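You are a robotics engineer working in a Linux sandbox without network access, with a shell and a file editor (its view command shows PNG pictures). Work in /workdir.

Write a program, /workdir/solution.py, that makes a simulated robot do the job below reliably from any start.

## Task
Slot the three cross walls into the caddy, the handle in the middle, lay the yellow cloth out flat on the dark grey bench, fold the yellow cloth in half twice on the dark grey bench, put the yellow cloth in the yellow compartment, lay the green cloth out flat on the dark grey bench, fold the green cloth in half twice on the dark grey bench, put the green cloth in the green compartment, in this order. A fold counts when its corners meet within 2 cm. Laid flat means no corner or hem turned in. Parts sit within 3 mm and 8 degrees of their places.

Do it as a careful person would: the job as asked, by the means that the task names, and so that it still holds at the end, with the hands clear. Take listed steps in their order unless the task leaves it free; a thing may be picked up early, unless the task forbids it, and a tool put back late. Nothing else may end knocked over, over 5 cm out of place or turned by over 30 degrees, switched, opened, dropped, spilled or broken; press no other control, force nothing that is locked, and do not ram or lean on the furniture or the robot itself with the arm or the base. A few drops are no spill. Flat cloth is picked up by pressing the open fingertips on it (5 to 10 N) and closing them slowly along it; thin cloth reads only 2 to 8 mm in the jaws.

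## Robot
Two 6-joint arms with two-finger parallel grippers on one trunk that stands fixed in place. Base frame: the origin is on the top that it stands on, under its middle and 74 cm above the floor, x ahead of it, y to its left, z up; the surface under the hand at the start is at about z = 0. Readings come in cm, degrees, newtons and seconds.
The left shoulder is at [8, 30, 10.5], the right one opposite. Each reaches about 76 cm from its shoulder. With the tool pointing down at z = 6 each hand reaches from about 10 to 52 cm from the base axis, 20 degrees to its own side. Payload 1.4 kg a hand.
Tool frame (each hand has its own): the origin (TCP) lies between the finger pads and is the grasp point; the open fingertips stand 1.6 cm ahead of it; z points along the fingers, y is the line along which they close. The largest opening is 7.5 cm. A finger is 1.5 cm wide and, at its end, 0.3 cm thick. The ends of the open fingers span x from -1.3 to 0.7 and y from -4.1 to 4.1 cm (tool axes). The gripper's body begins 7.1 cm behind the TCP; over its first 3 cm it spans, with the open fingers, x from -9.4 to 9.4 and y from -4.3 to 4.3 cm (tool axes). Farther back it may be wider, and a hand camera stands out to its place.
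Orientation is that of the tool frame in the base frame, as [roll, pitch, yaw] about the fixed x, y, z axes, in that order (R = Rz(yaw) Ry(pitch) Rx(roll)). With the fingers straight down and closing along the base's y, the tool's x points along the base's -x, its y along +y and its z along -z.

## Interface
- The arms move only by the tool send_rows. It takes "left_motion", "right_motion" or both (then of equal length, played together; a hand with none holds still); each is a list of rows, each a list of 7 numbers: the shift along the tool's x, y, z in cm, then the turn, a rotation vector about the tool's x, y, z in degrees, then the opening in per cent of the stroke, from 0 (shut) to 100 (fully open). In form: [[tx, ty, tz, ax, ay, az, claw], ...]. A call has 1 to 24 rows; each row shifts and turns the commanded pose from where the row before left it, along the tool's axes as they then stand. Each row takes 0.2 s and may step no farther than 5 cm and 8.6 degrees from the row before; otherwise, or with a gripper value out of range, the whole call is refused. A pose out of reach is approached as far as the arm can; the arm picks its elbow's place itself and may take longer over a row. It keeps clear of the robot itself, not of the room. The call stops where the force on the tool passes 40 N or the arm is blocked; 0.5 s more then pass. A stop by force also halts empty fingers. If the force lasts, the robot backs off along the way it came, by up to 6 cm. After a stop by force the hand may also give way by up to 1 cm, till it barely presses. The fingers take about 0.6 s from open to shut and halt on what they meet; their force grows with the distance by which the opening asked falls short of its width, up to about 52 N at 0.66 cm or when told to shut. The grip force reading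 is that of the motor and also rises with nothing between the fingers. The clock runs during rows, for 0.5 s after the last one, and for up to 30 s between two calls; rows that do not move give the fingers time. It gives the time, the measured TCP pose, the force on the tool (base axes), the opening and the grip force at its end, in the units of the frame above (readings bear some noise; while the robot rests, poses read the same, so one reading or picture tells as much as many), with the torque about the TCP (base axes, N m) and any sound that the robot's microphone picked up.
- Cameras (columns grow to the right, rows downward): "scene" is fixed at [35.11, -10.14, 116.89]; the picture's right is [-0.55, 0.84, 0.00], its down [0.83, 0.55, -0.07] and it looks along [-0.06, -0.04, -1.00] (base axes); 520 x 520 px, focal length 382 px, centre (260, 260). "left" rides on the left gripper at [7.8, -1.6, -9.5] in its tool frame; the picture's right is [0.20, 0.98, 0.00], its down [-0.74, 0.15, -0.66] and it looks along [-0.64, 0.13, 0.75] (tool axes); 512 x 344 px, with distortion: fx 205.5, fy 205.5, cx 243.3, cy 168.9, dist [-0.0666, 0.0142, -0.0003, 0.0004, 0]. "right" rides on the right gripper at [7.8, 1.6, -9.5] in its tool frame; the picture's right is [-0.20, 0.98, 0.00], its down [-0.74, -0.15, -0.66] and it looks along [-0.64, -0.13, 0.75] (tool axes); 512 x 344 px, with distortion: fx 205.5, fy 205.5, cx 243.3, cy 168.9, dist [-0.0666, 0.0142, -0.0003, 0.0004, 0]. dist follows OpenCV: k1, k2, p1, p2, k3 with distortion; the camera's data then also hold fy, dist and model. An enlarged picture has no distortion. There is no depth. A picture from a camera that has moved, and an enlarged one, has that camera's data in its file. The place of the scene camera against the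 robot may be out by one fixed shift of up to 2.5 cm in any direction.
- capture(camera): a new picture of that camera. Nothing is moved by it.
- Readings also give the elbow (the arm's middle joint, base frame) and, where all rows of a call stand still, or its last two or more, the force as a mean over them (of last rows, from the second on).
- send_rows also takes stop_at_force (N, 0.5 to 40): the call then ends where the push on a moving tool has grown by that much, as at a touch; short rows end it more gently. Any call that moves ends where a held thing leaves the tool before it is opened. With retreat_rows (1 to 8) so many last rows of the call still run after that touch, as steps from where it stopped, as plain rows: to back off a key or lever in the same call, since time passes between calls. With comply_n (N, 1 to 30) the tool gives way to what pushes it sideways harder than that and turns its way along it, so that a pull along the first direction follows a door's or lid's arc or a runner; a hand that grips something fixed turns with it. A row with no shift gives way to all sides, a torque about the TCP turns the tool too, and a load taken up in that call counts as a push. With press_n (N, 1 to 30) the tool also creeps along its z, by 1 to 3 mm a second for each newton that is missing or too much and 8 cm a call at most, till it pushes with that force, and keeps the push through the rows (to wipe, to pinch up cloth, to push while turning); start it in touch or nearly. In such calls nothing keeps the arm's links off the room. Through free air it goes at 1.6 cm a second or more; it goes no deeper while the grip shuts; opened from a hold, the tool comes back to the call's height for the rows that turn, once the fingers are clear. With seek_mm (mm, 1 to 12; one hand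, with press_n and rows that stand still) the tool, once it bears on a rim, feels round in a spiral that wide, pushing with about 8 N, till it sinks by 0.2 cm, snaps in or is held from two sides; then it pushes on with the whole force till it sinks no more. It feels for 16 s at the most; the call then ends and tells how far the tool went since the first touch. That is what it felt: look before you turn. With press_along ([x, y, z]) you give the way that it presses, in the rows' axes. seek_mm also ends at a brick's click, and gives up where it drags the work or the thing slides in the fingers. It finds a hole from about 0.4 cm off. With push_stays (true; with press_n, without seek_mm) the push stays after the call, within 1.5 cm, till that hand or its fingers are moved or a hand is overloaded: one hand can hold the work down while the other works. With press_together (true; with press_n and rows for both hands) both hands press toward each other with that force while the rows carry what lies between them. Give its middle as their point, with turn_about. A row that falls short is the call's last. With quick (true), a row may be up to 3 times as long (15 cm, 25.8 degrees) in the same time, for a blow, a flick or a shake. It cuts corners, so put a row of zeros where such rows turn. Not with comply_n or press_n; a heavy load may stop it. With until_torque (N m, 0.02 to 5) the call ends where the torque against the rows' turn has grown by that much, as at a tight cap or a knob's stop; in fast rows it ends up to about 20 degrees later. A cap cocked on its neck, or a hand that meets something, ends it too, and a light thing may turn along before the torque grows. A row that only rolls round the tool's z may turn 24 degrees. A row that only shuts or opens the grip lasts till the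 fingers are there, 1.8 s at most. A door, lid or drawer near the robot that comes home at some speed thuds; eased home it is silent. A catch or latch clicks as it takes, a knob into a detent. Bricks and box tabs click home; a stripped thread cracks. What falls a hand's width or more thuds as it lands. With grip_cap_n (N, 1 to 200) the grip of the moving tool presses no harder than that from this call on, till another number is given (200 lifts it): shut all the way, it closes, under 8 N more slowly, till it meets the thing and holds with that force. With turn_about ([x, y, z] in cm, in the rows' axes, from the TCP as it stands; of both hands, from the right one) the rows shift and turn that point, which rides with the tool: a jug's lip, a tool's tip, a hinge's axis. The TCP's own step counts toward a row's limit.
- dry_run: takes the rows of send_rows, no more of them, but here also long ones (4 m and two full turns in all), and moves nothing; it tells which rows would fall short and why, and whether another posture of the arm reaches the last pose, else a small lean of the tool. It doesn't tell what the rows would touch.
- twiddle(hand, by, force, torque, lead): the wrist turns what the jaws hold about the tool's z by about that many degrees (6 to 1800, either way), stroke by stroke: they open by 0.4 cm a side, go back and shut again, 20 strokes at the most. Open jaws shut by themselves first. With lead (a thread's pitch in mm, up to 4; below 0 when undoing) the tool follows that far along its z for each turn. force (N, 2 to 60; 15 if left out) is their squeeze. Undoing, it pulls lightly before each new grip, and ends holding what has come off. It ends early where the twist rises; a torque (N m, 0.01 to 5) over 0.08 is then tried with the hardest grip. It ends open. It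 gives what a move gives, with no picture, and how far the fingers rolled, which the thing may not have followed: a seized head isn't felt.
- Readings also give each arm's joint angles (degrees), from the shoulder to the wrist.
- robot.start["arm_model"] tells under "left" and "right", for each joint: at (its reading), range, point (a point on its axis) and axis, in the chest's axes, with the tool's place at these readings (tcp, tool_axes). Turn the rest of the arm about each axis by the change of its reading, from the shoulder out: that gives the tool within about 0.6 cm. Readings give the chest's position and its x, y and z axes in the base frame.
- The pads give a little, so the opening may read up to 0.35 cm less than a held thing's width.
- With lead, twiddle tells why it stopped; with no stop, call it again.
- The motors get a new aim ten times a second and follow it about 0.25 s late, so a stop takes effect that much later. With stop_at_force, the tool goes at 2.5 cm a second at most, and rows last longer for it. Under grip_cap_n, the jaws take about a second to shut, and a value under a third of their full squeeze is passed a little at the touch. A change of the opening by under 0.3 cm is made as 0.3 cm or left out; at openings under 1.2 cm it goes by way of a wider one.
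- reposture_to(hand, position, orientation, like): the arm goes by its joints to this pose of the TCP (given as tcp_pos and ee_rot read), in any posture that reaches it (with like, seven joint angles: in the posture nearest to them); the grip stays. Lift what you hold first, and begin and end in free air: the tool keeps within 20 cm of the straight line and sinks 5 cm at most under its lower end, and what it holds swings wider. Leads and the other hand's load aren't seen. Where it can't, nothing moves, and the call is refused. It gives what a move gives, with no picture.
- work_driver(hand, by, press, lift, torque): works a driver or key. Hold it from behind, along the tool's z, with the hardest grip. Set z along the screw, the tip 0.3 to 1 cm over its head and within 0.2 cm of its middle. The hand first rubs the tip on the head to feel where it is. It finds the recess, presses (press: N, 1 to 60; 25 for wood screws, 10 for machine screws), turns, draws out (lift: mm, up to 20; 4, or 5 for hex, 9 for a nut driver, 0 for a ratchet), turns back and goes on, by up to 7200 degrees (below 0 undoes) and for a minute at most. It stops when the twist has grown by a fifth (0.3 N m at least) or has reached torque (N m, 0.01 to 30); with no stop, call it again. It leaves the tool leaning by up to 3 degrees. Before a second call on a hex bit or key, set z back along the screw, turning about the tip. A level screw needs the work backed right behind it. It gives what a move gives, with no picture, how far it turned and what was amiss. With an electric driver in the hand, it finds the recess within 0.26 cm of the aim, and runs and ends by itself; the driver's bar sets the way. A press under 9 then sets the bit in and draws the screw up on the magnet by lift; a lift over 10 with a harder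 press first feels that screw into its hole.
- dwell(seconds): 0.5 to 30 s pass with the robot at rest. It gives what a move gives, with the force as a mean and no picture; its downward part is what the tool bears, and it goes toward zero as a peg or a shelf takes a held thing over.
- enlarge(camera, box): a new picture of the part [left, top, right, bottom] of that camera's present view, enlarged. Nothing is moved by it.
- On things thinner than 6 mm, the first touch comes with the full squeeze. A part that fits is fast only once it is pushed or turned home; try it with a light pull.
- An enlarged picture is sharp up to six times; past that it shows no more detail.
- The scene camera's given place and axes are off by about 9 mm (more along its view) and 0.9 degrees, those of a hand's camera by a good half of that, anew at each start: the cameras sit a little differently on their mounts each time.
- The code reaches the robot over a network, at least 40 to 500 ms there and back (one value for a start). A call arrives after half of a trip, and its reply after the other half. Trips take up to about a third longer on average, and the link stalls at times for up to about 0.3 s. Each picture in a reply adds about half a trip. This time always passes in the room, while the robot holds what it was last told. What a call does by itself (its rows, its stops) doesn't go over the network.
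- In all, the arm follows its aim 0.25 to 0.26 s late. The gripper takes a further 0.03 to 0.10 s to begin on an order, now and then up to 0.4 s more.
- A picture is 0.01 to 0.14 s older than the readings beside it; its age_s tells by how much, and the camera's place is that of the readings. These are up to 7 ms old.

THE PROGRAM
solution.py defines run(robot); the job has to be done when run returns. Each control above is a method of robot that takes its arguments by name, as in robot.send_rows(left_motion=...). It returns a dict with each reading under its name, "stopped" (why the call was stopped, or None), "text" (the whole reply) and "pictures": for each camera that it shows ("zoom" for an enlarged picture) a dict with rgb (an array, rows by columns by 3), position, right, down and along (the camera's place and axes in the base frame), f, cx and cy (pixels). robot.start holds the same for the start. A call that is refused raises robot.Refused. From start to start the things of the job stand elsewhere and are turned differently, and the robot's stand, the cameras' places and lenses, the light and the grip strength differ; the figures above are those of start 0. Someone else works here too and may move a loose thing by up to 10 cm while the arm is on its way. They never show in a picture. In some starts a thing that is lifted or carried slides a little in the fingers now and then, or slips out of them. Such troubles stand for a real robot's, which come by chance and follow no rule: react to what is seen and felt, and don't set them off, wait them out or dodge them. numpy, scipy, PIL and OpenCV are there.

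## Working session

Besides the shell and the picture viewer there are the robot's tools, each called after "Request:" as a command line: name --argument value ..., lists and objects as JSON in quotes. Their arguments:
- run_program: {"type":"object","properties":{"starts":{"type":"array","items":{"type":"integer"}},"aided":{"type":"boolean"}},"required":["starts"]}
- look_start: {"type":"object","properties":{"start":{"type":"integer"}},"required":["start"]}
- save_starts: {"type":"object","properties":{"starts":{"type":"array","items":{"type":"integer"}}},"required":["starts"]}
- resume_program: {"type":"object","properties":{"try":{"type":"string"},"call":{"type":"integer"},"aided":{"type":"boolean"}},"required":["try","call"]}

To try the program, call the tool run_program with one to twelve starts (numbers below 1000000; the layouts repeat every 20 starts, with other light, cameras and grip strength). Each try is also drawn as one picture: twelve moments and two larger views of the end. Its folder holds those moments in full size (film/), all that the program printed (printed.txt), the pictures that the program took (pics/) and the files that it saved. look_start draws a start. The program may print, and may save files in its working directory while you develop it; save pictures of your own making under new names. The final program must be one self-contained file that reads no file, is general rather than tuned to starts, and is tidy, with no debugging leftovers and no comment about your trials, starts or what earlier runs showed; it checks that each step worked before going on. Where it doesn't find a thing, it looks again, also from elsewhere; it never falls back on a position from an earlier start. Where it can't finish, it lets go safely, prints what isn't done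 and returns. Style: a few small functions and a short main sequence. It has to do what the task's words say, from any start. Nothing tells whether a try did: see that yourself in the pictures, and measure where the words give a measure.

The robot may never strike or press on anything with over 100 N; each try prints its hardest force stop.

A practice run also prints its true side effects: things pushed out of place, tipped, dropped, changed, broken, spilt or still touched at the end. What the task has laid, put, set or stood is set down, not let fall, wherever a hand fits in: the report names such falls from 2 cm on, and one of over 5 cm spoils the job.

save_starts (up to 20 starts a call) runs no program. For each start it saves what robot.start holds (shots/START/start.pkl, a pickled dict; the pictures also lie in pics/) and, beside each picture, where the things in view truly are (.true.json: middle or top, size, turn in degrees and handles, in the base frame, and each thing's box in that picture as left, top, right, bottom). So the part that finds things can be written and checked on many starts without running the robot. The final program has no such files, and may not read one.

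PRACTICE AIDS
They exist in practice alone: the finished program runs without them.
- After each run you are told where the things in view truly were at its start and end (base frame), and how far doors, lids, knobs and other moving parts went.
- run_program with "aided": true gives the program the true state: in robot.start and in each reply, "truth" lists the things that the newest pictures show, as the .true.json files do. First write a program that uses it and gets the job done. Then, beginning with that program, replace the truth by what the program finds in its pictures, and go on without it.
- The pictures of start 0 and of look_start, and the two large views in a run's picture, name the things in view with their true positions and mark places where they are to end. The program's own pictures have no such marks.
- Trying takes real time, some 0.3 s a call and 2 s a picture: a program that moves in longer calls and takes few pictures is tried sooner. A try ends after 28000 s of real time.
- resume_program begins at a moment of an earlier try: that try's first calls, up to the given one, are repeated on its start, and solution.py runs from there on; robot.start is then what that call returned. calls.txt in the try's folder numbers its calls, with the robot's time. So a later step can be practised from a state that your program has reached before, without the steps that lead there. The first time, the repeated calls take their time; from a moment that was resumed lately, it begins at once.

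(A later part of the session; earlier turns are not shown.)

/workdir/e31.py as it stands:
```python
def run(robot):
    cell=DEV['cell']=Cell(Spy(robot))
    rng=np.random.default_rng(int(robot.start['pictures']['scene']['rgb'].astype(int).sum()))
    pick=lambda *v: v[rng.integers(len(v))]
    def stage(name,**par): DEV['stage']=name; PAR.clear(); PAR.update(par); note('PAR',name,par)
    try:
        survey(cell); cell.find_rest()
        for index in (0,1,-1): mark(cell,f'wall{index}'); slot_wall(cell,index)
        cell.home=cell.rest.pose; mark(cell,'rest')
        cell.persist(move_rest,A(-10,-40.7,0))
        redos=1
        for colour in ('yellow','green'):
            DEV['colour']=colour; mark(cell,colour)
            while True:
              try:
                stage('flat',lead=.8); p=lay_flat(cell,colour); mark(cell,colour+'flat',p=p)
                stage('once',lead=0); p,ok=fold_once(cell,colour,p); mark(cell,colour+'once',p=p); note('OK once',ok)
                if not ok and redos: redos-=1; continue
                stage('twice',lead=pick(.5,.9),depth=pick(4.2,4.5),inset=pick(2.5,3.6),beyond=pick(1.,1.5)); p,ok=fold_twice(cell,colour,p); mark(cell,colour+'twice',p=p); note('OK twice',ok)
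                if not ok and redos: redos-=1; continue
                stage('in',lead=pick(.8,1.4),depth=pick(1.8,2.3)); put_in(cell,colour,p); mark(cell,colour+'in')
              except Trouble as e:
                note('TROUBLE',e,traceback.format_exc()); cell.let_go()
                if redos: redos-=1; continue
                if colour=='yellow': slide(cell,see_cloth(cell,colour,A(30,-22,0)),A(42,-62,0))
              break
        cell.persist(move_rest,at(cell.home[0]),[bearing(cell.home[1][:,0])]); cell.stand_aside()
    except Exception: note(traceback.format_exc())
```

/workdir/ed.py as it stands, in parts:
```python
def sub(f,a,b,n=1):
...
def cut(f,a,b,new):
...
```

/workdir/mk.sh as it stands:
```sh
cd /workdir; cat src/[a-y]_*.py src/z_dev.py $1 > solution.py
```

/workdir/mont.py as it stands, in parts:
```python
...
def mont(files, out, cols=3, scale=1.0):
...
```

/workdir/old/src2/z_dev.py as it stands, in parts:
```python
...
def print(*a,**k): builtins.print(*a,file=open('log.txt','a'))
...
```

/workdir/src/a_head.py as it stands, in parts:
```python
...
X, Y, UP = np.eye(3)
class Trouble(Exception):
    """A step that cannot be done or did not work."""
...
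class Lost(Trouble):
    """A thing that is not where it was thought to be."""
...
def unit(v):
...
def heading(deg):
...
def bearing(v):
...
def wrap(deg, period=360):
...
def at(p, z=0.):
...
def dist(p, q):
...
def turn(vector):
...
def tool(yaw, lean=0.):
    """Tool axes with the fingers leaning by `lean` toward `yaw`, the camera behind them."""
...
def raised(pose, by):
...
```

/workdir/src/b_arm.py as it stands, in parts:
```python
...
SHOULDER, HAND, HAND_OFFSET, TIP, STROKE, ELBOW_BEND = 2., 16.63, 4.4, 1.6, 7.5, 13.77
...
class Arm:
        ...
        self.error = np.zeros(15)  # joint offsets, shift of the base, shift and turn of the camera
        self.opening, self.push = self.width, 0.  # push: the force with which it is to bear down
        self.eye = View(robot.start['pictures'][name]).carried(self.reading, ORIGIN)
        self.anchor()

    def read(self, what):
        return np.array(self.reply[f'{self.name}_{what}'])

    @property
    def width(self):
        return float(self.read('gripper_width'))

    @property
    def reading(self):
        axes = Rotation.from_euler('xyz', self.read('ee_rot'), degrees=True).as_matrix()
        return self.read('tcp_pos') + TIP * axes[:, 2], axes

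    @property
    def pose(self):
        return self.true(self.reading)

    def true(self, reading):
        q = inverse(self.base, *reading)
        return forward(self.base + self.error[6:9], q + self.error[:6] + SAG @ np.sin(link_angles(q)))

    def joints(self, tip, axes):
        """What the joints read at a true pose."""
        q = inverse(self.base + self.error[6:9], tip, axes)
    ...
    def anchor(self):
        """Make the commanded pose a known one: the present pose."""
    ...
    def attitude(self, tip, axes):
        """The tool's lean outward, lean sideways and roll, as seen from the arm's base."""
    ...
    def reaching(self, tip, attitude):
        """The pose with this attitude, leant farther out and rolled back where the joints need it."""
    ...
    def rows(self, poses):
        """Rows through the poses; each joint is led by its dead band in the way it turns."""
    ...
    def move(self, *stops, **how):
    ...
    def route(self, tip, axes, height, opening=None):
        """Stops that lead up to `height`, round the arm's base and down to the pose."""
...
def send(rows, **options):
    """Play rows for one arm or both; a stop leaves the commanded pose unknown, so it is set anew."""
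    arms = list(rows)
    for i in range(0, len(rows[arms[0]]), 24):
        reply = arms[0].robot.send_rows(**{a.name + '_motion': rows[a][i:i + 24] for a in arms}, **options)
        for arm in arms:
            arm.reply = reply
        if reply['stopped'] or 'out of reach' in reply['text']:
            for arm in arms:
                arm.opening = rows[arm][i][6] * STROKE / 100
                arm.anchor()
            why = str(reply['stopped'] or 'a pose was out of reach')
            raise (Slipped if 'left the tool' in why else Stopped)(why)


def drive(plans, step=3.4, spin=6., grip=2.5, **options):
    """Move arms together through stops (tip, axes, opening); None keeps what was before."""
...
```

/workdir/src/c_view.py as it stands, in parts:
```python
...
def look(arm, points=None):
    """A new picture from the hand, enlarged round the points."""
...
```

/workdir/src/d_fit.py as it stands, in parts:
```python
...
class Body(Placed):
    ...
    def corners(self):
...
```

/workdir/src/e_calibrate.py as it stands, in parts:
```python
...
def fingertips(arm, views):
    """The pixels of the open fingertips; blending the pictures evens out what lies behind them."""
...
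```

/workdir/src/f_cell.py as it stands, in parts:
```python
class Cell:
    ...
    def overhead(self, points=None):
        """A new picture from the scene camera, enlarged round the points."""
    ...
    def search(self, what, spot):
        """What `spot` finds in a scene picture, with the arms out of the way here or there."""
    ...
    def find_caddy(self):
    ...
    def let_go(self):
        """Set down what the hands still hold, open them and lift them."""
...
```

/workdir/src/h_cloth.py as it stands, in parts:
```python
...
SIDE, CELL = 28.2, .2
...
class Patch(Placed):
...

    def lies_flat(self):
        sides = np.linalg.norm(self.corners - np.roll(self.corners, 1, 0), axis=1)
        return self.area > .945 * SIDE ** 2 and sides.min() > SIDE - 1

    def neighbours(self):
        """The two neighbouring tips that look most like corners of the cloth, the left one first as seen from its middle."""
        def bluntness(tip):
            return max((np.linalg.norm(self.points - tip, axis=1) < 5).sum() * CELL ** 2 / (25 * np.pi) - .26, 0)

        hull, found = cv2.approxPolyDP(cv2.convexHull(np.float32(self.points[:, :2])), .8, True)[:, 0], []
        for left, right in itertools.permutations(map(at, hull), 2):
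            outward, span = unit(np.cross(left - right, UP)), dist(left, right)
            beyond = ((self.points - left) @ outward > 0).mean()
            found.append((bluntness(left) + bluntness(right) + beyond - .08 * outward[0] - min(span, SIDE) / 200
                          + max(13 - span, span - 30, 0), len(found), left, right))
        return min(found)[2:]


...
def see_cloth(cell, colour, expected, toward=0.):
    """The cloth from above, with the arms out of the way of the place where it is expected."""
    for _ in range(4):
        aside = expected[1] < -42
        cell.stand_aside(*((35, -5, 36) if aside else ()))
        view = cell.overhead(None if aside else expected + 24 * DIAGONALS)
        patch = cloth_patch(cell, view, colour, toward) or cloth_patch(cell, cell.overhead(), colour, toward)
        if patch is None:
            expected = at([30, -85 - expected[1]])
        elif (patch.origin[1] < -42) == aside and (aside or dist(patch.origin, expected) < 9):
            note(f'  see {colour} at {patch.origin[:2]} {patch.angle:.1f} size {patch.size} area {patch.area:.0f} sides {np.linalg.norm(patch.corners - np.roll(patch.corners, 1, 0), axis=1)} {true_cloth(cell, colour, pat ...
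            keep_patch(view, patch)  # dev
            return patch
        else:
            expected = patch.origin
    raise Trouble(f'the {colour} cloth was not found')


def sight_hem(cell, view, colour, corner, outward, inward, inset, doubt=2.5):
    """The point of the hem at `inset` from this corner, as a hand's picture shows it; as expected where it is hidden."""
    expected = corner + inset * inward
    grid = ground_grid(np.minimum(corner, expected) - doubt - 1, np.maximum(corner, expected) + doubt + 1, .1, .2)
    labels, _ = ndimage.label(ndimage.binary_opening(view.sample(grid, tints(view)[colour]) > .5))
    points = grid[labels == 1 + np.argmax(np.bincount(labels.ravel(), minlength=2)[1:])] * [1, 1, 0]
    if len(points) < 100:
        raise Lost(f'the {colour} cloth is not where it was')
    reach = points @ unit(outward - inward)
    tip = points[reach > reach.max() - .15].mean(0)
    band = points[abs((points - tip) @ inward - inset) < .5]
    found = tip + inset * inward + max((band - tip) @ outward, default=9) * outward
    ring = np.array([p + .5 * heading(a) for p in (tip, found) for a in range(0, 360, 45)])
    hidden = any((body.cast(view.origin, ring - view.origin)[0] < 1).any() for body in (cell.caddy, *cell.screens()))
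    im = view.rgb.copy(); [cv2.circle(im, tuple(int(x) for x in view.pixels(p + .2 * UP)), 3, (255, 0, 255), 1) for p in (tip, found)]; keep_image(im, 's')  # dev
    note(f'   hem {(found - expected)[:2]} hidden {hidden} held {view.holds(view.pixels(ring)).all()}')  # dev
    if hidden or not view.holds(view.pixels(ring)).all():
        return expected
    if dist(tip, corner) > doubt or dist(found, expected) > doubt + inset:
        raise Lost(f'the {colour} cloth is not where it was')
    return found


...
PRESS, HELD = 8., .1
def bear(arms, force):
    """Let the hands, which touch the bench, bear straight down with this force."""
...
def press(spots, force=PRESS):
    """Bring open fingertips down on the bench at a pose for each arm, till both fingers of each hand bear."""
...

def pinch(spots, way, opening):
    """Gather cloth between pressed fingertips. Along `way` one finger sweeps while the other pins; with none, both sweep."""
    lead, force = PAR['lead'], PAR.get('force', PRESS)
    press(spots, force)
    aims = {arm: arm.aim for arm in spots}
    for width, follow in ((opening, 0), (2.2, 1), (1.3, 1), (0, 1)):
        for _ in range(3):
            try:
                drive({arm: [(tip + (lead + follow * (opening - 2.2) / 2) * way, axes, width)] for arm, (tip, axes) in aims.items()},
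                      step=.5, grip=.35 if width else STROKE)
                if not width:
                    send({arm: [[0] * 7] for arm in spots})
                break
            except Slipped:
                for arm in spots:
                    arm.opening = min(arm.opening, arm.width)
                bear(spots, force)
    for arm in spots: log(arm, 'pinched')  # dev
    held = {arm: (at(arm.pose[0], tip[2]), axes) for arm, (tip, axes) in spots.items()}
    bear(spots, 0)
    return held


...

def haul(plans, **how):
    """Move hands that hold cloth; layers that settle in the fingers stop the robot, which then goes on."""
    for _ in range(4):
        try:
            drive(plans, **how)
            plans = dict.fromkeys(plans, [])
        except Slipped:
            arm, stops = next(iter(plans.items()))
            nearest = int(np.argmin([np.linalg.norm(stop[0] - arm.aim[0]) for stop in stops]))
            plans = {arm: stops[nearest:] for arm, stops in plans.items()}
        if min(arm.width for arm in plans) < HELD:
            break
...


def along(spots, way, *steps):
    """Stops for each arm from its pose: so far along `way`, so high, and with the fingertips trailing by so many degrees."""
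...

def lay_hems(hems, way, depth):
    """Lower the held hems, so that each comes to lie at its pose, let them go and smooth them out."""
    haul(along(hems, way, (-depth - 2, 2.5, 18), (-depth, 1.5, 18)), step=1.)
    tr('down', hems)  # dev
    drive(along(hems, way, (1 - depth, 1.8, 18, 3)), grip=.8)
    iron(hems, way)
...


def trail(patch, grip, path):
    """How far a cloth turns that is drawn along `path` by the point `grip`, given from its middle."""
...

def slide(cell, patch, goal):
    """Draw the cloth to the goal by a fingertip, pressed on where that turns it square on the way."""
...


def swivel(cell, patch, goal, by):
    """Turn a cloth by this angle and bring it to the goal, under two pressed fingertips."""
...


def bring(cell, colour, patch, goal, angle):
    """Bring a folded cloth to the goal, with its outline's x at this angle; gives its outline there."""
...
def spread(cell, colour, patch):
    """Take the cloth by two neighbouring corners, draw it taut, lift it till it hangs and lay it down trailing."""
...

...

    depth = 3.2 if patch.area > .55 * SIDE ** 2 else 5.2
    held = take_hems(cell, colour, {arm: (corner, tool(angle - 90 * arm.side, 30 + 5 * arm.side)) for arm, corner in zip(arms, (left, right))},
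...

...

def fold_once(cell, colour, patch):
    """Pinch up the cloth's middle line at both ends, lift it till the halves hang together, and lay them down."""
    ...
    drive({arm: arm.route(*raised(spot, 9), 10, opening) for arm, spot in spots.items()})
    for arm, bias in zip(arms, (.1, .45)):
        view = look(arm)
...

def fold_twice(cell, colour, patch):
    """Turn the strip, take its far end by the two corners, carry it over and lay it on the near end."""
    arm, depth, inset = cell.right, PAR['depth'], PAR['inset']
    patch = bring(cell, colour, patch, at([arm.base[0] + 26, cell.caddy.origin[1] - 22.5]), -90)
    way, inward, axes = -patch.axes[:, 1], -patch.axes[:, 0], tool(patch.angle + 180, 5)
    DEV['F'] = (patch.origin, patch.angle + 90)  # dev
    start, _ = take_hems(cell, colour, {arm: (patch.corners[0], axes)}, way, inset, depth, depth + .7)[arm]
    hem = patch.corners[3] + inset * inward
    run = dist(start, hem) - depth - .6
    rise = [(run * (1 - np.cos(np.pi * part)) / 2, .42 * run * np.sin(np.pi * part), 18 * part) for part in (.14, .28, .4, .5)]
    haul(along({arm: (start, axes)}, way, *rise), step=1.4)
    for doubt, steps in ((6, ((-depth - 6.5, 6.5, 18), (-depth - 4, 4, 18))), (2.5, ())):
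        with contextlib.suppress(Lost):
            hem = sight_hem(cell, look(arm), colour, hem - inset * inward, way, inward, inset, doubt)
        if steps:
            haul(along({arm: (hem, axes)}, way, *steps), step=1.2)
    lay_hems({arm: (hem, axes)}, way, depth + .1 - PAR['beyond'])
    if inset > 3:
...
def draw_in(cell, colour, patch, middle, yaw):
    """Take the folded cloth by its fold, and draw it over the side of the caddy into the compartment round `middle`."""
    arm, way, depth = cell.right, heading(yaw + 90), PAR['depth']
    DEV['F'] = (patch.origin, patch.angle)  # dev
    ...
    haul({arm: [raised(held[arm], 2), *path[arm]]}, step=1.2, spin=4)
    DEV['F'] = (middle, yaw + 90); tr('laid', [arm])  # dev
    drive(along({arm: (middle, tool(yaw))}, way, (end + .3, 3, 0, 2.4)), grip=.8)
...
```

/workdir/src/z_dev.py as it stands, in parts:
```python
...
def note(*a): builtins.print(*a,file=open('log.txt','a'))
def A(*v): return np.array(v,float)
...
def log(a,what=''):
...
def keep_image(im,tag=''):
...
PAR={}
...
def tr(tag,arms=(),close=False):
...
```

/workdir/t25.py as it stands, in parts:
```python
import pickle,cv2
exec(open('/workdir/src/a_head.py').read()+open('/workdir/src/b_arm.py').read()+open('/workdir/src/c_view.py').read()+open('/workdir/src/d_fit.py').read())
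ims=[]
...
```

View /workdir/v/m.png

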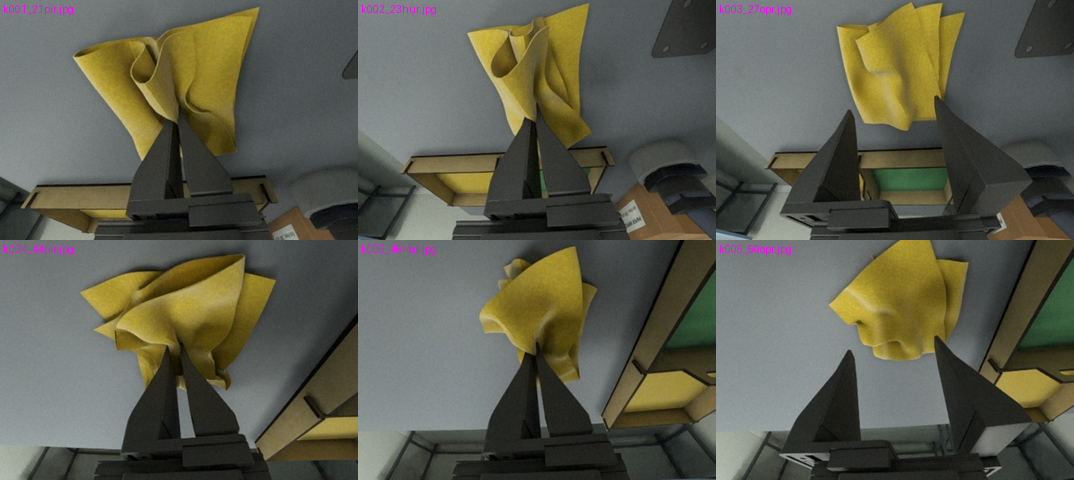

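```bash
cd /workdir && python3 - <<'E'
import re,glob,os
fs=[]
for s in (33,53,40,44,45,48,49):
    t=open(f'runs/062_start{s}/log.txt').read()
    parts=t.split('\n spread ')[1:]
    line=[]
    for p in parts[:6]:
        p=p.split('  see ')[0]
        w=re.search(r'pinched  w \[(.*?)\]',p); h=re.search(r'hung .*? d \[(.*?)\]',p); r=re.search(r'RETRY lay_flat (\w+)',p); sp=re.findall(r'taut (\S+)',p)
        line.append(('sw' if 'swivelled' in p else '')+(f"w({' '.join(w[1].split())})" if w else '')+(f" t{sp[-1]}" if sp else '')+(f" h{[round(float(x)) for x in h[1].split()]}" if h else '')+(' '+r[1][:4] if r else ''))
    print(s,' | '.join(line))
    fs+=sorted(glob.glob(f'runs/062_start{s}/k*n.jpg'))[:6]; fs+=[fs[-1]]*(-len(fs)%6)
os.system('python3 mont.py v/m.png 12 0.33 '+' '.join(fs))
E
```

```text
33 sw | w(0.17 0.) Slip | sw | sw | sw | w(0.15 0.) Slip
53 sw | w(0.18 0.) Slip | w(0.18 0.) Slip | w(0.18 0.) Slip | w(0.18 0.) Slip | sw
40 sw | w(0.17 0.17) t22.2 h[17, 24, 24, 25, 30, 33] Stop | w(0.17 0.1) Slip | w(0.17 0.2) t22.2 h[23, 24, 24, 26, 33, 36] Stop | w(0.17 0.2) t21.8 h[23, 25, 26, 26, 34, 36] Stop | sw
44 sw | w(0.2 0.) Slip |  Lost |  Lost |  Lost |  Lost
45 sw | w(0.17 0.) Slip | w(0.24 0.17) t24.5 h[2, 22, 22, 23, 25, 26] Stop | sw |  Lost | w(0.38 0.) Slip
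48 sw | w(0.18 0.15) t21.5 h[20, 22, 24, 24, 31, 32] Stop | sw | sw | sw | w(0. 0.15) Slip
49 sw | w(0.17 0.15) t23.6 h[24, 25, 27, 27, 36, 37] Stop | w(0.14 0.15) Slip | w(0.19 0.) Slip | w(0.19 0.24) t23.2 h[24, 25, 25, 26, 34, 37] Stop | w(0.19 0.15) t24.0 h[21, 25, 25, 27, 34, 35] Stop
```

View /workdir/v/m.png

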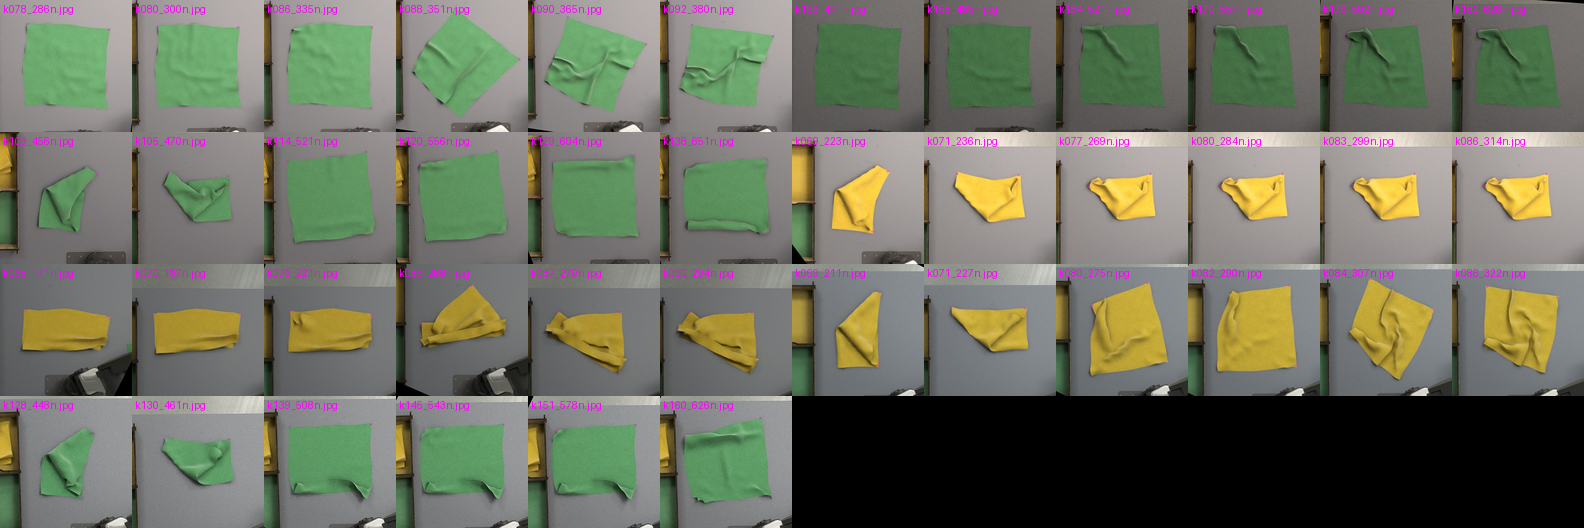

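```bash
cd /workdir && for s in 32 33 52 53; do sed -n '/^## green call/,$p' runs/062_start$s/log.txt | grep -E "see green|slide" | head -5 | sed 's/corners.*//' | cut -c1-190; done; echo; grep -h -B1 "^## .*flat" runs/062_start*/log.txt | grep "see " | sed 's/.*size/size/; s/corners.*//' | cut -c1-150 | head -20; sed -n '/^## yellowflat/,/^## yellowonce/p' runs/062_start46/log.txt | cut -c1-170 | grep -v " l t="
```

```text
  see green at [ 13.68 -62.1 ] 10.6 size [19.76 21.97] area 329 sides [17.15 18.99 21.49 13.99] TRUE open 0.45 top 4.2 d [14.4 17.4 18.9 22.1 24.7 26.4] 
 slide [ 13.68 -62.1    0.  ] -> [ 32.5 -58.1   0. ] by -11 cost -2 path [ 20. -59.   0.] [ 39.28 -56.22   0.  ]
  see green at [ 26.98 -62.49] -13.7 size [28.49 26.82] area 646 sides [19.83 26.98 25.91 27.14] TRUE open 0.87 top 2.1 d [20.  26.2 27.2 27.4 32.2 38.8] 
 slide [ 26.98 -62.49   0.  ] -> [ 32.5  -24.63   0.  ] by 14 cost -5 path [ 31. -53.   0.] [ 34.15 -14.46   0.  ]
  see green at [ 32.31 -26.36] -1.5 size [28.09 29.  ] area 750 sides [27.3  27.35 27.46 26.8 ] TRUE open 1.0 top 0.8 d [27.2 27.7 27.8 27.9 38.5 39.8] 
  see green at [ 19.42 -62.05] 10.8 size [19.64 22.05] area 328 sides [17.15 18.57 21.44 14.22] TRUE open 0.45 top 4.2 d [14.4 17.8 18.6 22.1 25.  26.4] 
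 slide [ 19.42 -62.05   0.  ] -> [ 32.5  -58.05   0.  ] by -11 cost -3 path [ 25. -59.   0.] [ 38.55 -56.1    0.  ]
  see green at [ 28.01 -61.44] -12.8 size [26.39 23.73] area 519 sides [20.31 25.49 20.99 22.96] TRUE open 0.7 top 3.7 d [20.6 21.2 23.6 25.8 30.4 34.1] 
 slide [ 28.01 -61.44   0.  ] -> [ 32.5  -24.87   0.  ] by 13 cost -3 path [ 30. -56.   0.] [ 33.24 -19.12   0.  ]
  see green at [ 32.24 -27.78] -2.2 size [28.03 28.89] area 740 sides [27.35 27.06 27.19 26.61] TRUE open 1.0 top 1.0 d [27.  27.4 27.7 28.  38.4 39.5] 
  see green at [ 13.56 -62.03] 10.6 size [20.08 22.08] area 340 sides [17.7  18.45 21.53 14.22] TRUE open 0.46 top 4.2 d [14.4 18.3 18.4 22.1 25.1 26.7] 
 slide [ 13.56 -62.03   0.  ] -> [ 32.5  -58.03   0.  ] by -11 cost -3 path [ 20. -59.   0.] [ 39.39 -56.24   0.  ]
  see green at [ 27.91 -61.38] -15.6 size [27.21 26.89] area 598 sides [19.68 23.41 26.43 26.38] TRUE open 0.81 top 2.3 d [19.5 23.4 26.6 27.3 31.4 36.5] 
 slide [ 27.91 -61.38   0.  ] -> [ 32.5  -24.91   0.  ] by 16 cost -5 path [ 31. -53.   0.] [ 33.22 -16.     0.  ]
  see green at [ 30.51 -27.39] -13.0 size [28.08 29.  ] area 747 sides [27.35 27.21 27.45 26.78] TRUE open 1.0 top 0.9 d [27.2 27.7 27.7 27.7 38.6 39.5] 
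  see green at [ 19.24 -62.26] 9.5 size [19.8 21.9] area 329 sides [17.07 18.89 21.44 13.97] TRUE open 0.45 top 4.2 d [14.3 17.5 18.8 22.1 24.9 26.3] 
 slide [ 19.24 -62.26   0.  ] -> [ 32.5  -58.26   0.  ] by -9 cost -5 path [ 26. -59.   0.] [ 39.7  -56.16   0.  ]
  see green at [ 28.1  -62.46] -8.5 size [27.55 25.33] area 599 sides [20.14 26.94 24.38 24.05] TRUE open 0.81 top 3.1 d [20.  24.5 24.6 27.4 31.8 36.3] 
 slide [ 28.1  -62.46   0.  ] -> [ 32.5  -25.71   0.  ] by 9 cost -6 path [ 31. -53.   0.] [ 33.96 -15.93   0.  ]
  see green at [ 32.08 -28.41] -2.6 size [27.97 29.04] area 748 sides [27.43 27.37 27.38 26.57] TRUE open 0.99 top 1.0 d [27.1 27.8 27.8 28.  38.6 39.7] 

size [28.96 28.83] area 770 sides [27.67 27.97 27.61 27.32] TRUE open 1.0 top 0.5 d [27.7 28.  28.  28.4 39.4 39.9] 
size [29.07 28.71] area 769 sides [27.57 27.97 27.54 27.66] TRUE open 1.0 top 0.3 d [27.9 28.  28.2 28.4 39.4 40.2] 
size [29.12 28.73] area 776 sides [27.56 27.75 27.47 27.65] TRUE open 1.0 top 0.3 d [28.1 28.2 28.2 28.4 39.6 40.2] 
size [29.2  28.65] area 772 sides [27.51 27.82 27.7  27.77] TRUE open 1.0 top 0.3 d [28.  28.1 28.1 28.1 39.3 40.2] 
size [29.3  28.94] area 784 sides [27.78 27.97 27.79 27.77] TRUE open 1.0 top 0.3 d [28.1 28.1 28.2 28.3 39.5 40.2] 
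size [29.27 28.93] area 785 sides [27.62 28.11 27.89 27.77] TRUE open 1.0 top 0.1 d [28.1 28.1 28.1 28.3 39.5 40.2] 
size [29.14 28.78] area 774 sides [27.51 27.85 27.62 27.76] TRUE open 1.0 top 0.3 d [28.1 28.1 28.1 28.4 39.5 40.3] 
size [29.12 28.74] area 775 sides [27.56 27.9  27.81 27.65] TRUE open 1.0 top 0.1 d [28.1 28.2 28.2 28.4 39.5 40.3] 
size [29.04 28.63] area 769 sides [27.36 27.76 27.37 27.56] TRUE open 1.0 top 0.3 d [28.1 28.1 28.2 28.3 39.5 40.2] 
size [29.16 28.8 ] area 774 sides [27.62 27.81 27.58 27.7 ] TRUE open 1.0 top 0.3 d [28.1 28.2 28.2 28.4 39.5 40.3] 
size [29.21 28.67] area 774 sides [27.51 28.05 27.57 27.56] TRUE open 1.0 top 0.1 d [28.1 28.1 28.2 28.4 39.5 40.2] 
size [29.12 28.78] area 775 sides [27.43 27.81 27.65 27.62] TRUE open 1.0 top 0.3 d [28.2 28.2 28.2 28.4 39.5 40.3] 
size [29.34 28.95] area 782 sides [27.77 27.96 27.77 27.76] TRUE open 1.0 top 0.1 d [28.1 28.2 28.2 28.4 39.5 40.3] 
size [28.88 28.78] area 771 sides [27.37 27.78 27.56 27.57] TRUE open 1.0 top 0.3 d [28.1 28.2 28.2 28.4 39.6 40.3] 
size [29.2 29. ] area 779 sides [28.  27.5 27.9 27.9] TRUE open 1.0 top 0.3 d [27.9 28.2 28.2 28.3 39.5 40.2] 
size [29.53 29.01] area 789 sides [27.97 28.07 27.88 27.96] TRUE open 1.0 top 0.1 d [28.1 28.1 28.2 28.4 39.6 40.2] 
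size [28.88 28.92] area 775 sides [27.57 27.97 27.59 27.37] TRUE open 1.0 top 0.5 d [27.7 28.  28.  28.4 39.4 39.9] 
size [29.27 28.88] area 774 sides [27.74 27.87 27.61 27.57] TRUE open 1.0 top 0.3 d [27.9 28.1 28.1 28.3 39.4 40.1] 
## yellowflat call 150 t=267.6
PAR once {'lead': 0}
   hem [ 0.28 -0.4 ] hidden False held True
   hem [-0.71 -0.36] hidden False held True
   hem [-0.41 -0.29] hidden False held True
   hem [-0.62 -0.52] hidden False held True
   before   w [4.58 4.62] d [28.1 28.2 28.2 28.4 39.5 40.3] P [ 14.5 -14.4   0.1] [14.2 13.8  0.1] [-14.2  13.9   0.1] [-13.6 -14.3   0.3]
  touch r t=279.0 c=157 real=379 tip=[ 33.81 -37.76   0.22] d=[ 0.06 -0.13  0.12] dR=[-0.1 -0.1 -0.1] F=[ 0.5 -0.8  1.7] w=4.62
  level 0.35 push 8.0 r t=280.4 c=158 real=381 tip=[ 33.79 -37.85  -0.04] d=[ 0.04 -0.21 -0.14] dR=[-0.3  0.1 -0.2] F=[ 2.3 -1.3 11.9] w=4.62
  level 0.12 push 8.0 r t=281.3 c=159 real=383 tip=[ 33.78 -37.82  -0.07] d=[ 0.03 -0.19 -0.14] dR=[-0.2 -0.4 -0.3] F=[-2.2 -1.3  9.1] w=4.62
  level -0.23 push 8.0 r t=282.2 c=160 real=384 tip=[ 33.78 -37.81  -0.03] d=[ 0.04 -0.17 -0.07] dR=[ 0.1 -0.5 -0.3] F=[-4.2  0.3  6.9] w=4.62
  level -0.14 push 8.4 r t=283.1 c=161 real=385 tip=[ 33.79 -37.92   0.  ] d=[ 0.04 -0.29 -0.01] dR=[ 0.1  0.  -0.4] F=[ 2.3 -0.8  8.9] w=4.62
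  level -0.10 push 8.4 r t=284.0 c=162 real=387 tip=[ 33.79 -37.93  -0.01] d=[ 0.04 -0.29  0.01] dR=[ 0.  -0.2 -0.2] F=[ 2.4 -1.6  8.8] w=4.62
  level 0.20 push 8.4 r t=284.9 c=163 real=388 tip=[ 33.79 -37.9   -0.01] d=[ 0.04 -0.27  0.04] dR=[-0.1  0.  -0.1] F=[ 3.8 -1.   9.8] w=4.62
  pinched r t=296.2 c=168 real=408 tip=[ 33.56 -37.66  -0.03] d=[-0.18 -0.03  0.05] dR=[-0.1  0.2  0.2] F=[-1.1 -2.   8.8] w=0.14
   pinched  w [0.17 0.14] d [24.  24.5 27.7 28.3 36.6 37.5] P [ 12.5 -14.4   0.1] [12.1 13.9  0.1] [-11.9  14.1   0.1] [-12.  -13.7   0.3]
   hung     w [0.17 0.13] d [ 1.4  3.1 27.5 27.7 28.1 28.4] P [  5.5 -15.1   2.6] [ 4.5 13.   1.6] [ 3.2 13.1  1.2] [  2.9 -14.4   4.2]
  see yellow at [ 24.99 -25.77] 3.0 size [14.4  28.59] area 378 sides [27.39 13.55 26.39 13.38] TRUE open 0.52 top 1.6 d [ 0.3  2.5 27.9 28.  28.1 28.1] corners [ 32.8 -3
   done     w [3.02 2.98] d [ 0.3  2.5 27.9 28.  28.1 28.1] P [ -0.6 -14.6   0.1] [-0.6 13.6  0.2] [-0.9 13.5  0.1] [ -3.1 -14.3   0.1]
## yellowonce call 178 t=316.2
```

```bash
cd /workdir && PYTHONPATH=. python3 - <<'E'
from ed import *
cut('h_cloth.py','    def lies_flat(self):','    def neighbours(self):',"""    @property
    def sides(self):
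        return np.linalg.norm(self.corners - np.roll(self.corners, 1, 0), axis=1)

    def filled(self, tip, radius):
        \"\"\"The share of a disc round this point that the cloth covers: a quarter at a corner.\"\"\"
        return (np.linalg.norm(self.points - tip, axis=1) < radius).sum() * CELL ** 2 / (np.pi * radius ** 2)

    def lies_flat(self, slack=1.):
        return self.area > (SIDE - .8 * slack) ** 2 and self.sides.min() > SIDE - slack

""")
cut('h_cloth.py','        def bluntness(tip):','        hull, found =','')
sub('h_cloth.py',"found.append((bluntness(left) + bluntness(right) + beyond - .08 * outward[0] - min(span, SIDE) / 200\n                          + max(13 - span, span - 30, 0), len(found), left, right))",
"blunt = sum(max(self.filled(tip, 5) - .26, 0) for tip in (left, right))\n            found.append((blunt + beyond - .2 * outward[0] * self.area / SIDE ** 2 - min(span, SIDE) / 200\n                          + max(13 - span, span - 30, 0), len(found), left, right))")
sub('h_cloth.py',"sides {np.linalg.norm(patch.corners - np.roll(patch.corners, 1, 0), axis=1)} {true","sides {patch.sides} fill {A(*[patch.filled(c, 2.5) for c in patch.corners])} {true")
cut('h_cloth.py','def pinch(spots, way, opening):','def haul(',"""def pinch(spots, way, opening, force=PRESS, least=HELD):
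    \"\"\"Gather cloth between pressed fingertips. Along `way` one finger sweeps while the other pins; with none, both sweep.
    Cloth that reads thinner than `least` lacks a layer, and is spread out again.\"\"\"
    press(spots, force)
    aims = {arm: arm.aim for arm in spots}

    def sweep(width, speed=.35):
        for _ in range(3):
            try:
                return drive({arm: [(tip + (PAR['lead'] + (opening - max(width, 1)) / 2) * way, axes, width)]
                              for arm, (tip, axes) in aims.items()}, step=.5, grip=speed)
            except Slipped:
                for arm in spots:
                    arm.opening = min(arm.opening, arm.width)
                bear(spots, force)

    sweep(opening)  # dev
    sweep(1.3)
    sweep(0, STROKE)
    sweep(0)
    for arm in spots: log(arm, 'pinched')  # dev
    held = {arm: (at(arm.pose[0], tip[2]), axes) for arm, (tip, axes) in spots.items()}
    bear(spots, 0)
    if min(arm.width for arm in spots) < least:
        tr('missed', spots)  # dev
        bear(spots, PRESS / 2)
        sweep(opening, .7)
        bear(spots, 0)
        raise Lost('the fingers did not get all the layers')
    return held


def take_hems(cell, colour, corners, way, inset, depth, **how):
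    \"\"\"Pinch up `depth` of the hem from which `way` leads into the cloth. Each arm has a corner and tool axes that face in from it.\"\"\"
    inward, opening = {arm: unit(np.cross(axes[:, 1], UP)) for arm, (_, axes) in corners.items()}, min(depth + PAR['gap'], STROKE)

    def over(arm, along, height):
        corner, axes = corners[arm]
        return arm.reaching(corner + along * inward[arm] + height * UP, arm.attitude(corner, axes))

    drive({arm: arm.route(*over(arm, inset - 5, 8), 10, opening) for arm in corners})
    drive({arm: [over(arm, inset - 1.3, 5.5)] for arm in corners})
    hems = {arm: sight_hem(cell, look(arm), colour, corner, -way, inward[arm], inset) for arm, (corner, _) in corners.items()}
    tr('before')  # dev
    held = pinch({arm: (hems[arm] + (depth - opening / 2) * way + (.05 + .6 * axes[:, 2] @ inward[arm]) * UP, axes)
                  for arm, (_, axes) in corners.items()}, way, opening, **how)
    tr('pinched', corners)  # dev
    return held


""")
sub('h_cloth.py',"""    if dist(tip, corner) > doubt or dist(found, expected) > doubt + inset:
        raise Lost(f'the {colour} cloth is not where it was')
    return found""","""    return found if dist(tip, corner) < doubt and dist(found, expected) < doubt + inset else expected""")
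sub('h_cloth.py',"def lay_hems(hems, way, depth):","def lay_hems(hems, way, depth, tilt=18):")
sub('h_cloth.py',"(-depth - 2, 2.5, 18), (-depth, 1.5, 18))","(-depth - 2, 2.5, tilt), (-depth, 1.5, tilt))")
sub('h_cloth.py',"(1 - depth, 1.8, 18, 3))","(1 - depth, 1.8, tilt, 3))")
cut('h_cloth.py','def slide(cell, patch, goal):','def swivel(',"""def drag(arm, path, by=0.):
    \"\"\"Draw cloth along the path under shut fingertips, which turn by this angle on the way.\"\"\"
    yaw = bearing(path.mean(0) - arm.base)
    poses = [arm.reaching(p, arm.attitude(p, tool(yaw + turned))) for p, turned in zip(path, np.linspace(-by / 2, by / 2, len(path)))]
    arm.move(*arm.route(*raised(poses[0], 2), 9, 0))
    arm.move(poses[0], step=.8)
    bear([arm], 4)
    arm.move(*poses[1:], step=1.8)
    bear([arm], 0)
    arm.move((at(arm.pose[0], 6),), step=2)


def slide(cell, patch, goal):
    \"\"\"Draw the cloth to the goal, by the point that turns it square on the way.\"\"\"
    way, found = unit(goal - patch.origin), []
    inner = patch.points[patch.depths > min(3, .7 * patch.depths.max())]
    for grip, quarter in itertools.product(np.unique(inner.round(), axis=0) - patch.origin, (-90, 0, 90)):
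        by = quarter - wrap(patch.angle, 90)
        path = np.linspace(patch.origin + grip, goal + turn(by * UP) @ grip, 10)
        if abs(by) < 60 and all(19 < dist(p, cell.right.base) < 58 for p in path):
            found.append((abs(trail(patch, grip, path) - by) + abs(by) / 5 - grip @ way + 20 * max(3 - grip @ way, 0), len(found), path, by))
    if not found:
        raise Trouble('the cloth is out of reach')
    note(f' slide {patch.origin} -> {goal} by {min(found)[3]:.0f} cost {min(found)[0]:.0f} path {min(found)[2][[0, -1], :2].ravel()}')  # dev
    drag(cell.right, *min(found)[2:])


def tug(cell, patch):
    \"\"\"Draw the slack out of the cloth's shortest side, by its corner that is farther from the arm.\"\"\"
    side = patch.sides.argmin()
    other, tip = sorted(patch.corners[[side - 1, side]], key=lambda corner: dist(corner, cell.right.base))
    outward = unit(tip - patch.origin)
    note(f' tug {tip}')  # dev
    drag(cell.right, tip - 4 * outward + np.outer([0, 1.6], unit(tip - other) + outward))


""")
cut('h_cloth.py','    depth = 3.2 if patch.area','def fold_once(',"""    corners = {arm: (corner, tool(angle - 90 * arm.side, 30 + 5 * arm.side)) for arm, corner in zip(arms, (left, right))}
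    held = take_hems(cell, colour, corners, -heading(angle), 2.2, 3.4 if patch.area > .55 * SIDE ** 2 else 5.2)
    haul(along(held, -X, (0, 4, 0)), step=1.4)
    for span in np.arange(min(dist(*[tip for tip, _ in held.values()]), SIDE - 4) - 1, SIDE - 1, 1.5):
        haul(along(line(-2, span, 30), -X, (0, 8, 0)), step=1.4)
        taut = dist(*[arm.pose[0] for arm in arms])
        note(f'   span {span:.1f} taut {taut:.1f} w {[a.width for a in arms]}')  # dev
        if taut < span - 1:
            break
    haul(along(line(0, taut - .6, 30), -X, (-5, 20, 10), (-9, 30, 18)), step=2)
    tr('hung', arms); keep_image(cell.overhead().rgb, 'h')  # dev
    haul(along(line(3, taut - .6, 25), -X, (-3, 25.5, 18), (2, 23, 18), (13, 12, 15)), step=1.5)
    lay_hems(line(-23.5, taut, 10), -X, 3.3, 12)
    drive(along(line(-23.5, taut + 6, 10), -X, (-10, 11, 0)), step=2.5)


def lay_flat(cell, colour):
    \"\"\"Bring the cloth, flat and square, to where both hands reach it.\"\"\"
    goal, expected = at([cell.right.base[0] + 26.5, cell.caddy.origin[1] - 16.5 - SIDE / 2]), at([25, -62])
    tugs = 0
    for _ in range(14):
        patch = see_cloth(cell, colour, expected)
        expected = goal if patch.origin[0] > goal[0] - 6 or patch.origin[1] > -36 else at([goal[0], patch.origin[1] + 4])
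        try:
            if dist(patch.origin, goal) > (6 if patch.lies_flat(2) else 11):
                slide(cell, patch, expected)
            elif patch.lies_flat(3) and not patch.lies_flat() and tugs < 2:
                tugs += 1
                tug(cell, patch)
            elif not patch.lies_flat(1.5):
                tugs = 0
                spread(cell, colour, patch)
            elif dist(patch.origin, goal) > 2 or abs(patch.angle) > 7:
                swivel(cell, patch, goal, -patch.angle)
            else:
                return patch
        except (Lost, Stopped) as trouble:
            note('RETRY lay_flat', repr(trouble))  # dev
            cell.let_go()
    raise Trouble(f'the {colour} cloth could not be laid flat')


""")
sub('h_cloth.py',"(.1, .45)):","(.25, .75)):")
cut('h_cloth.py','def fold_twice(cell, colour, patch):','    hem = patch.corners[3] + inset',"""def fold_twice(cell, colour, patch):
    \"\"\"Turn the strip, take its far end by the two corners, carry it over and lay it on the near end.\"\"\"
    arm, depth, inset = cell.right, PAR['depth'], PAR['inset']
    place = at([arm.base[0] + 26.5, cell.caddy.origin[1] - 21.5])
    for attempt in itertools.count():
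        patch = bring(cell, colour, patch, place, -90)
        way, inward, axes = -patch.axes[:, 1], -patch.axes[:, 0], tool(patch.angle + 180, 5)
        DEV['F'] = (patch.origin, patch.angle + 90)  # dev
        try:
            start, _ = take_hems(cell, colour, {arm: (patch.corners[0], axes)}, way, inset, depth, force=PAR['force'], least=.28)[arm]
            break
        except Lost:
            note('RETRY twice')  # dev
            if attempt == 3:
                raise
            patch = see_cloth(cell, colour, place, -90)
""")
cut('h_cloth.py',"    arm, way, depth = cell.right, heading(yaw + 90), PAR['depth']","    DEV['F'] = (middle, yaw + 90); tr('laid'","""    arm, way, depth, side = cell.right, heading(yaw + 90), PAR['depth'], PAR['side']
    DEV['F'] = (patch.origin, patch.angle)  # dev
    held = take_hems(cell, colour, {arm: (patch.corners[0], tool(patch.angle - 90))}, -patch.axes[:, 0],
                     patch.sides[0] / 2 - side, depth, force=PAR['force'], least=PAR['least'])
    end, middle = 8 - depth, middle - side * heading(yaw)
    path = along({arm: (middle, tool(yaw))}, way, (-14, 9, 10), (end - 7.5, 9, 10), (end - 3.5, 6, 5), (end, 2.3, 0))
    haul({arm: [raised(held[arm], 2), *path[arm]]}, step=1.2, spin=4)
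""")
sub('h_cloth.py',"""    for _ in range(4):
        cell.find_caddy()""","""    for attempt in range(4):
        PAR['least'] = .7 if attempt < 2 else HELD  # dev
        cell.find_caddy()""")
sub('b_arm.py',"""        if reply['stopped'] or 'out of reach' in reply['text']:
            for arm in arms:
                arm.opening = rows[arm][i][6] * STROKE / 100
                arm.anchor()
""","""        if reply['stopped'] or 'out of reach' in reply['text']:
            arrived = not reply['stopped'] and all(len(rows[a]) <= i + 24 and np.linalg.norm(a.pose[0] - a.aim[0]) < 1.5 for a in arms)
            for arm in arms:
                arm.opening = rows[arm][-1 if arrived else i][6] * STROKE / 100
                arm.anchor()
            if arrived:
                return
""")
E
python3 - <<'E'
s=open('/workdir/e31.py').read()
s=s.replace("stage('flat',lead=.8)","stage('flat',lead=0,gap=.8)")
s=s.replace("lead=pick(.5,.9),depth=pick(4.2,4.5),inset=pick(2.5,3.6),beyond=pick(1.,1.5)","lead=pick(-.2,.15),depth=4.3,inset=pick(3.6,4.4),beyond=1.9,force=pick(8,13),gap=.7")
s=s.replace("lead=pick(.8,1.4),depth=pick(1.8,2.3)","lead=pick(-.4,0),depth=6.4,force=pick(12,18),side=pick(0,1.5),gap=1.1")
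open('/workdir/e34.py','w').write(s)
E
cat an3.py | head -30; bash mk.sh e34.py; grep -n "Lost" src/h_cloth.py | cut -c1-120; timeout 560 python3 mockc.py 1200 0 | tail -22
```

```text
import json,glob,sys,numpy as np,itertools
np.set_printoptions(precision=1,suppress=True,linewidth=200)
def load(run):
    for f in sorted(glob.glob(f'runs/{run}_start*/rec.jsonl')):
        G={}
        k=0
        for l in open(f):
            d=json.loads(l); d['P']=np.array(d['P'])
            if d['tag']=='before': k+=1
            G.setdefault((k,d['colour'],d['stage']),{})[d['tag']]=d
        for key,g in G.items(): yield f.split('/')[1][9:],key[1],key[2],g
def s(a): return ' '.join(f'{x:5.1f}' for x in np.ravel(a))
if __name__=='__main__':
  for st,c,stage,g in load(sys.argv[1]):
    if stage!=sys.argv[2] or 'before' not in g: continue
    P=g['before']['P']; o=np.lexsort((-P[:,1],-np.sign(P[:,0]))) 
    print(st,c,g['before']['par'],'n',g['before']['n'])
    for t in sys.argv[3].split(','):
        if t in g: d=g[t]; print(f'  {t:8s}','|'.join(s(p) for p in d['P'][o]),' T',s(d['tips'][0]),'|',s(d['tips'][1]),'w',d['w'])
84:        raise Lost(f'the {colour} cloth is not where it was')
164:        raise Lost('the fingers did not get all the layers')
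347:        except (Lost, Stopped) as trouble:
389:        except Lost:
399:        with contextlib.suppress(Lost):
442:        except (Lost, Stopped) as trouble:
   span 22.7 taut 23.2 w [0.4, 0.4]
   span 24.2 taut 24.7 w [0.4, 0.4]
   span 25.7 taut 26.2 w [0.4, 0.4]
## yellowflat call 76 t=137.2
## yellowonce call 100 t=180.4
## yellowtwice call 159 t=285.6
RETRY put_in Lost('the fingers did not get all the layers')
## yellowin call 213 t=368.6
## green call 213 t=368.6
 spread [ 43.  -13.5   0. ] [ 43.  -33.3   0. ] angle 0
   span 19.7 taut 20.4 w [0.4, 0.4]
   span 21.2 taut 21.8 w [0.4, 0.4]
   span 22.7 taut 23.2 w [0.4, 0.4]
   span 24.2 taut 24.7 w [0.4, 0.4]
   span 25.7 taut 26.2 w [0.4, 0.4]
## greenflat call 262 t=457.0
## greenonce call 286 t=500.2
## greentwice call 345 t=605.6
RETRY put_in Lost('the fingers did not get all the layers')
## greenin call 399 t=688.4
== move rest [ -6.   -42.67   0.75] [ -0.     0.   -12.33] -> [ 22.3  -14.16   0.75] [ -0.     0.   -30.38]
```

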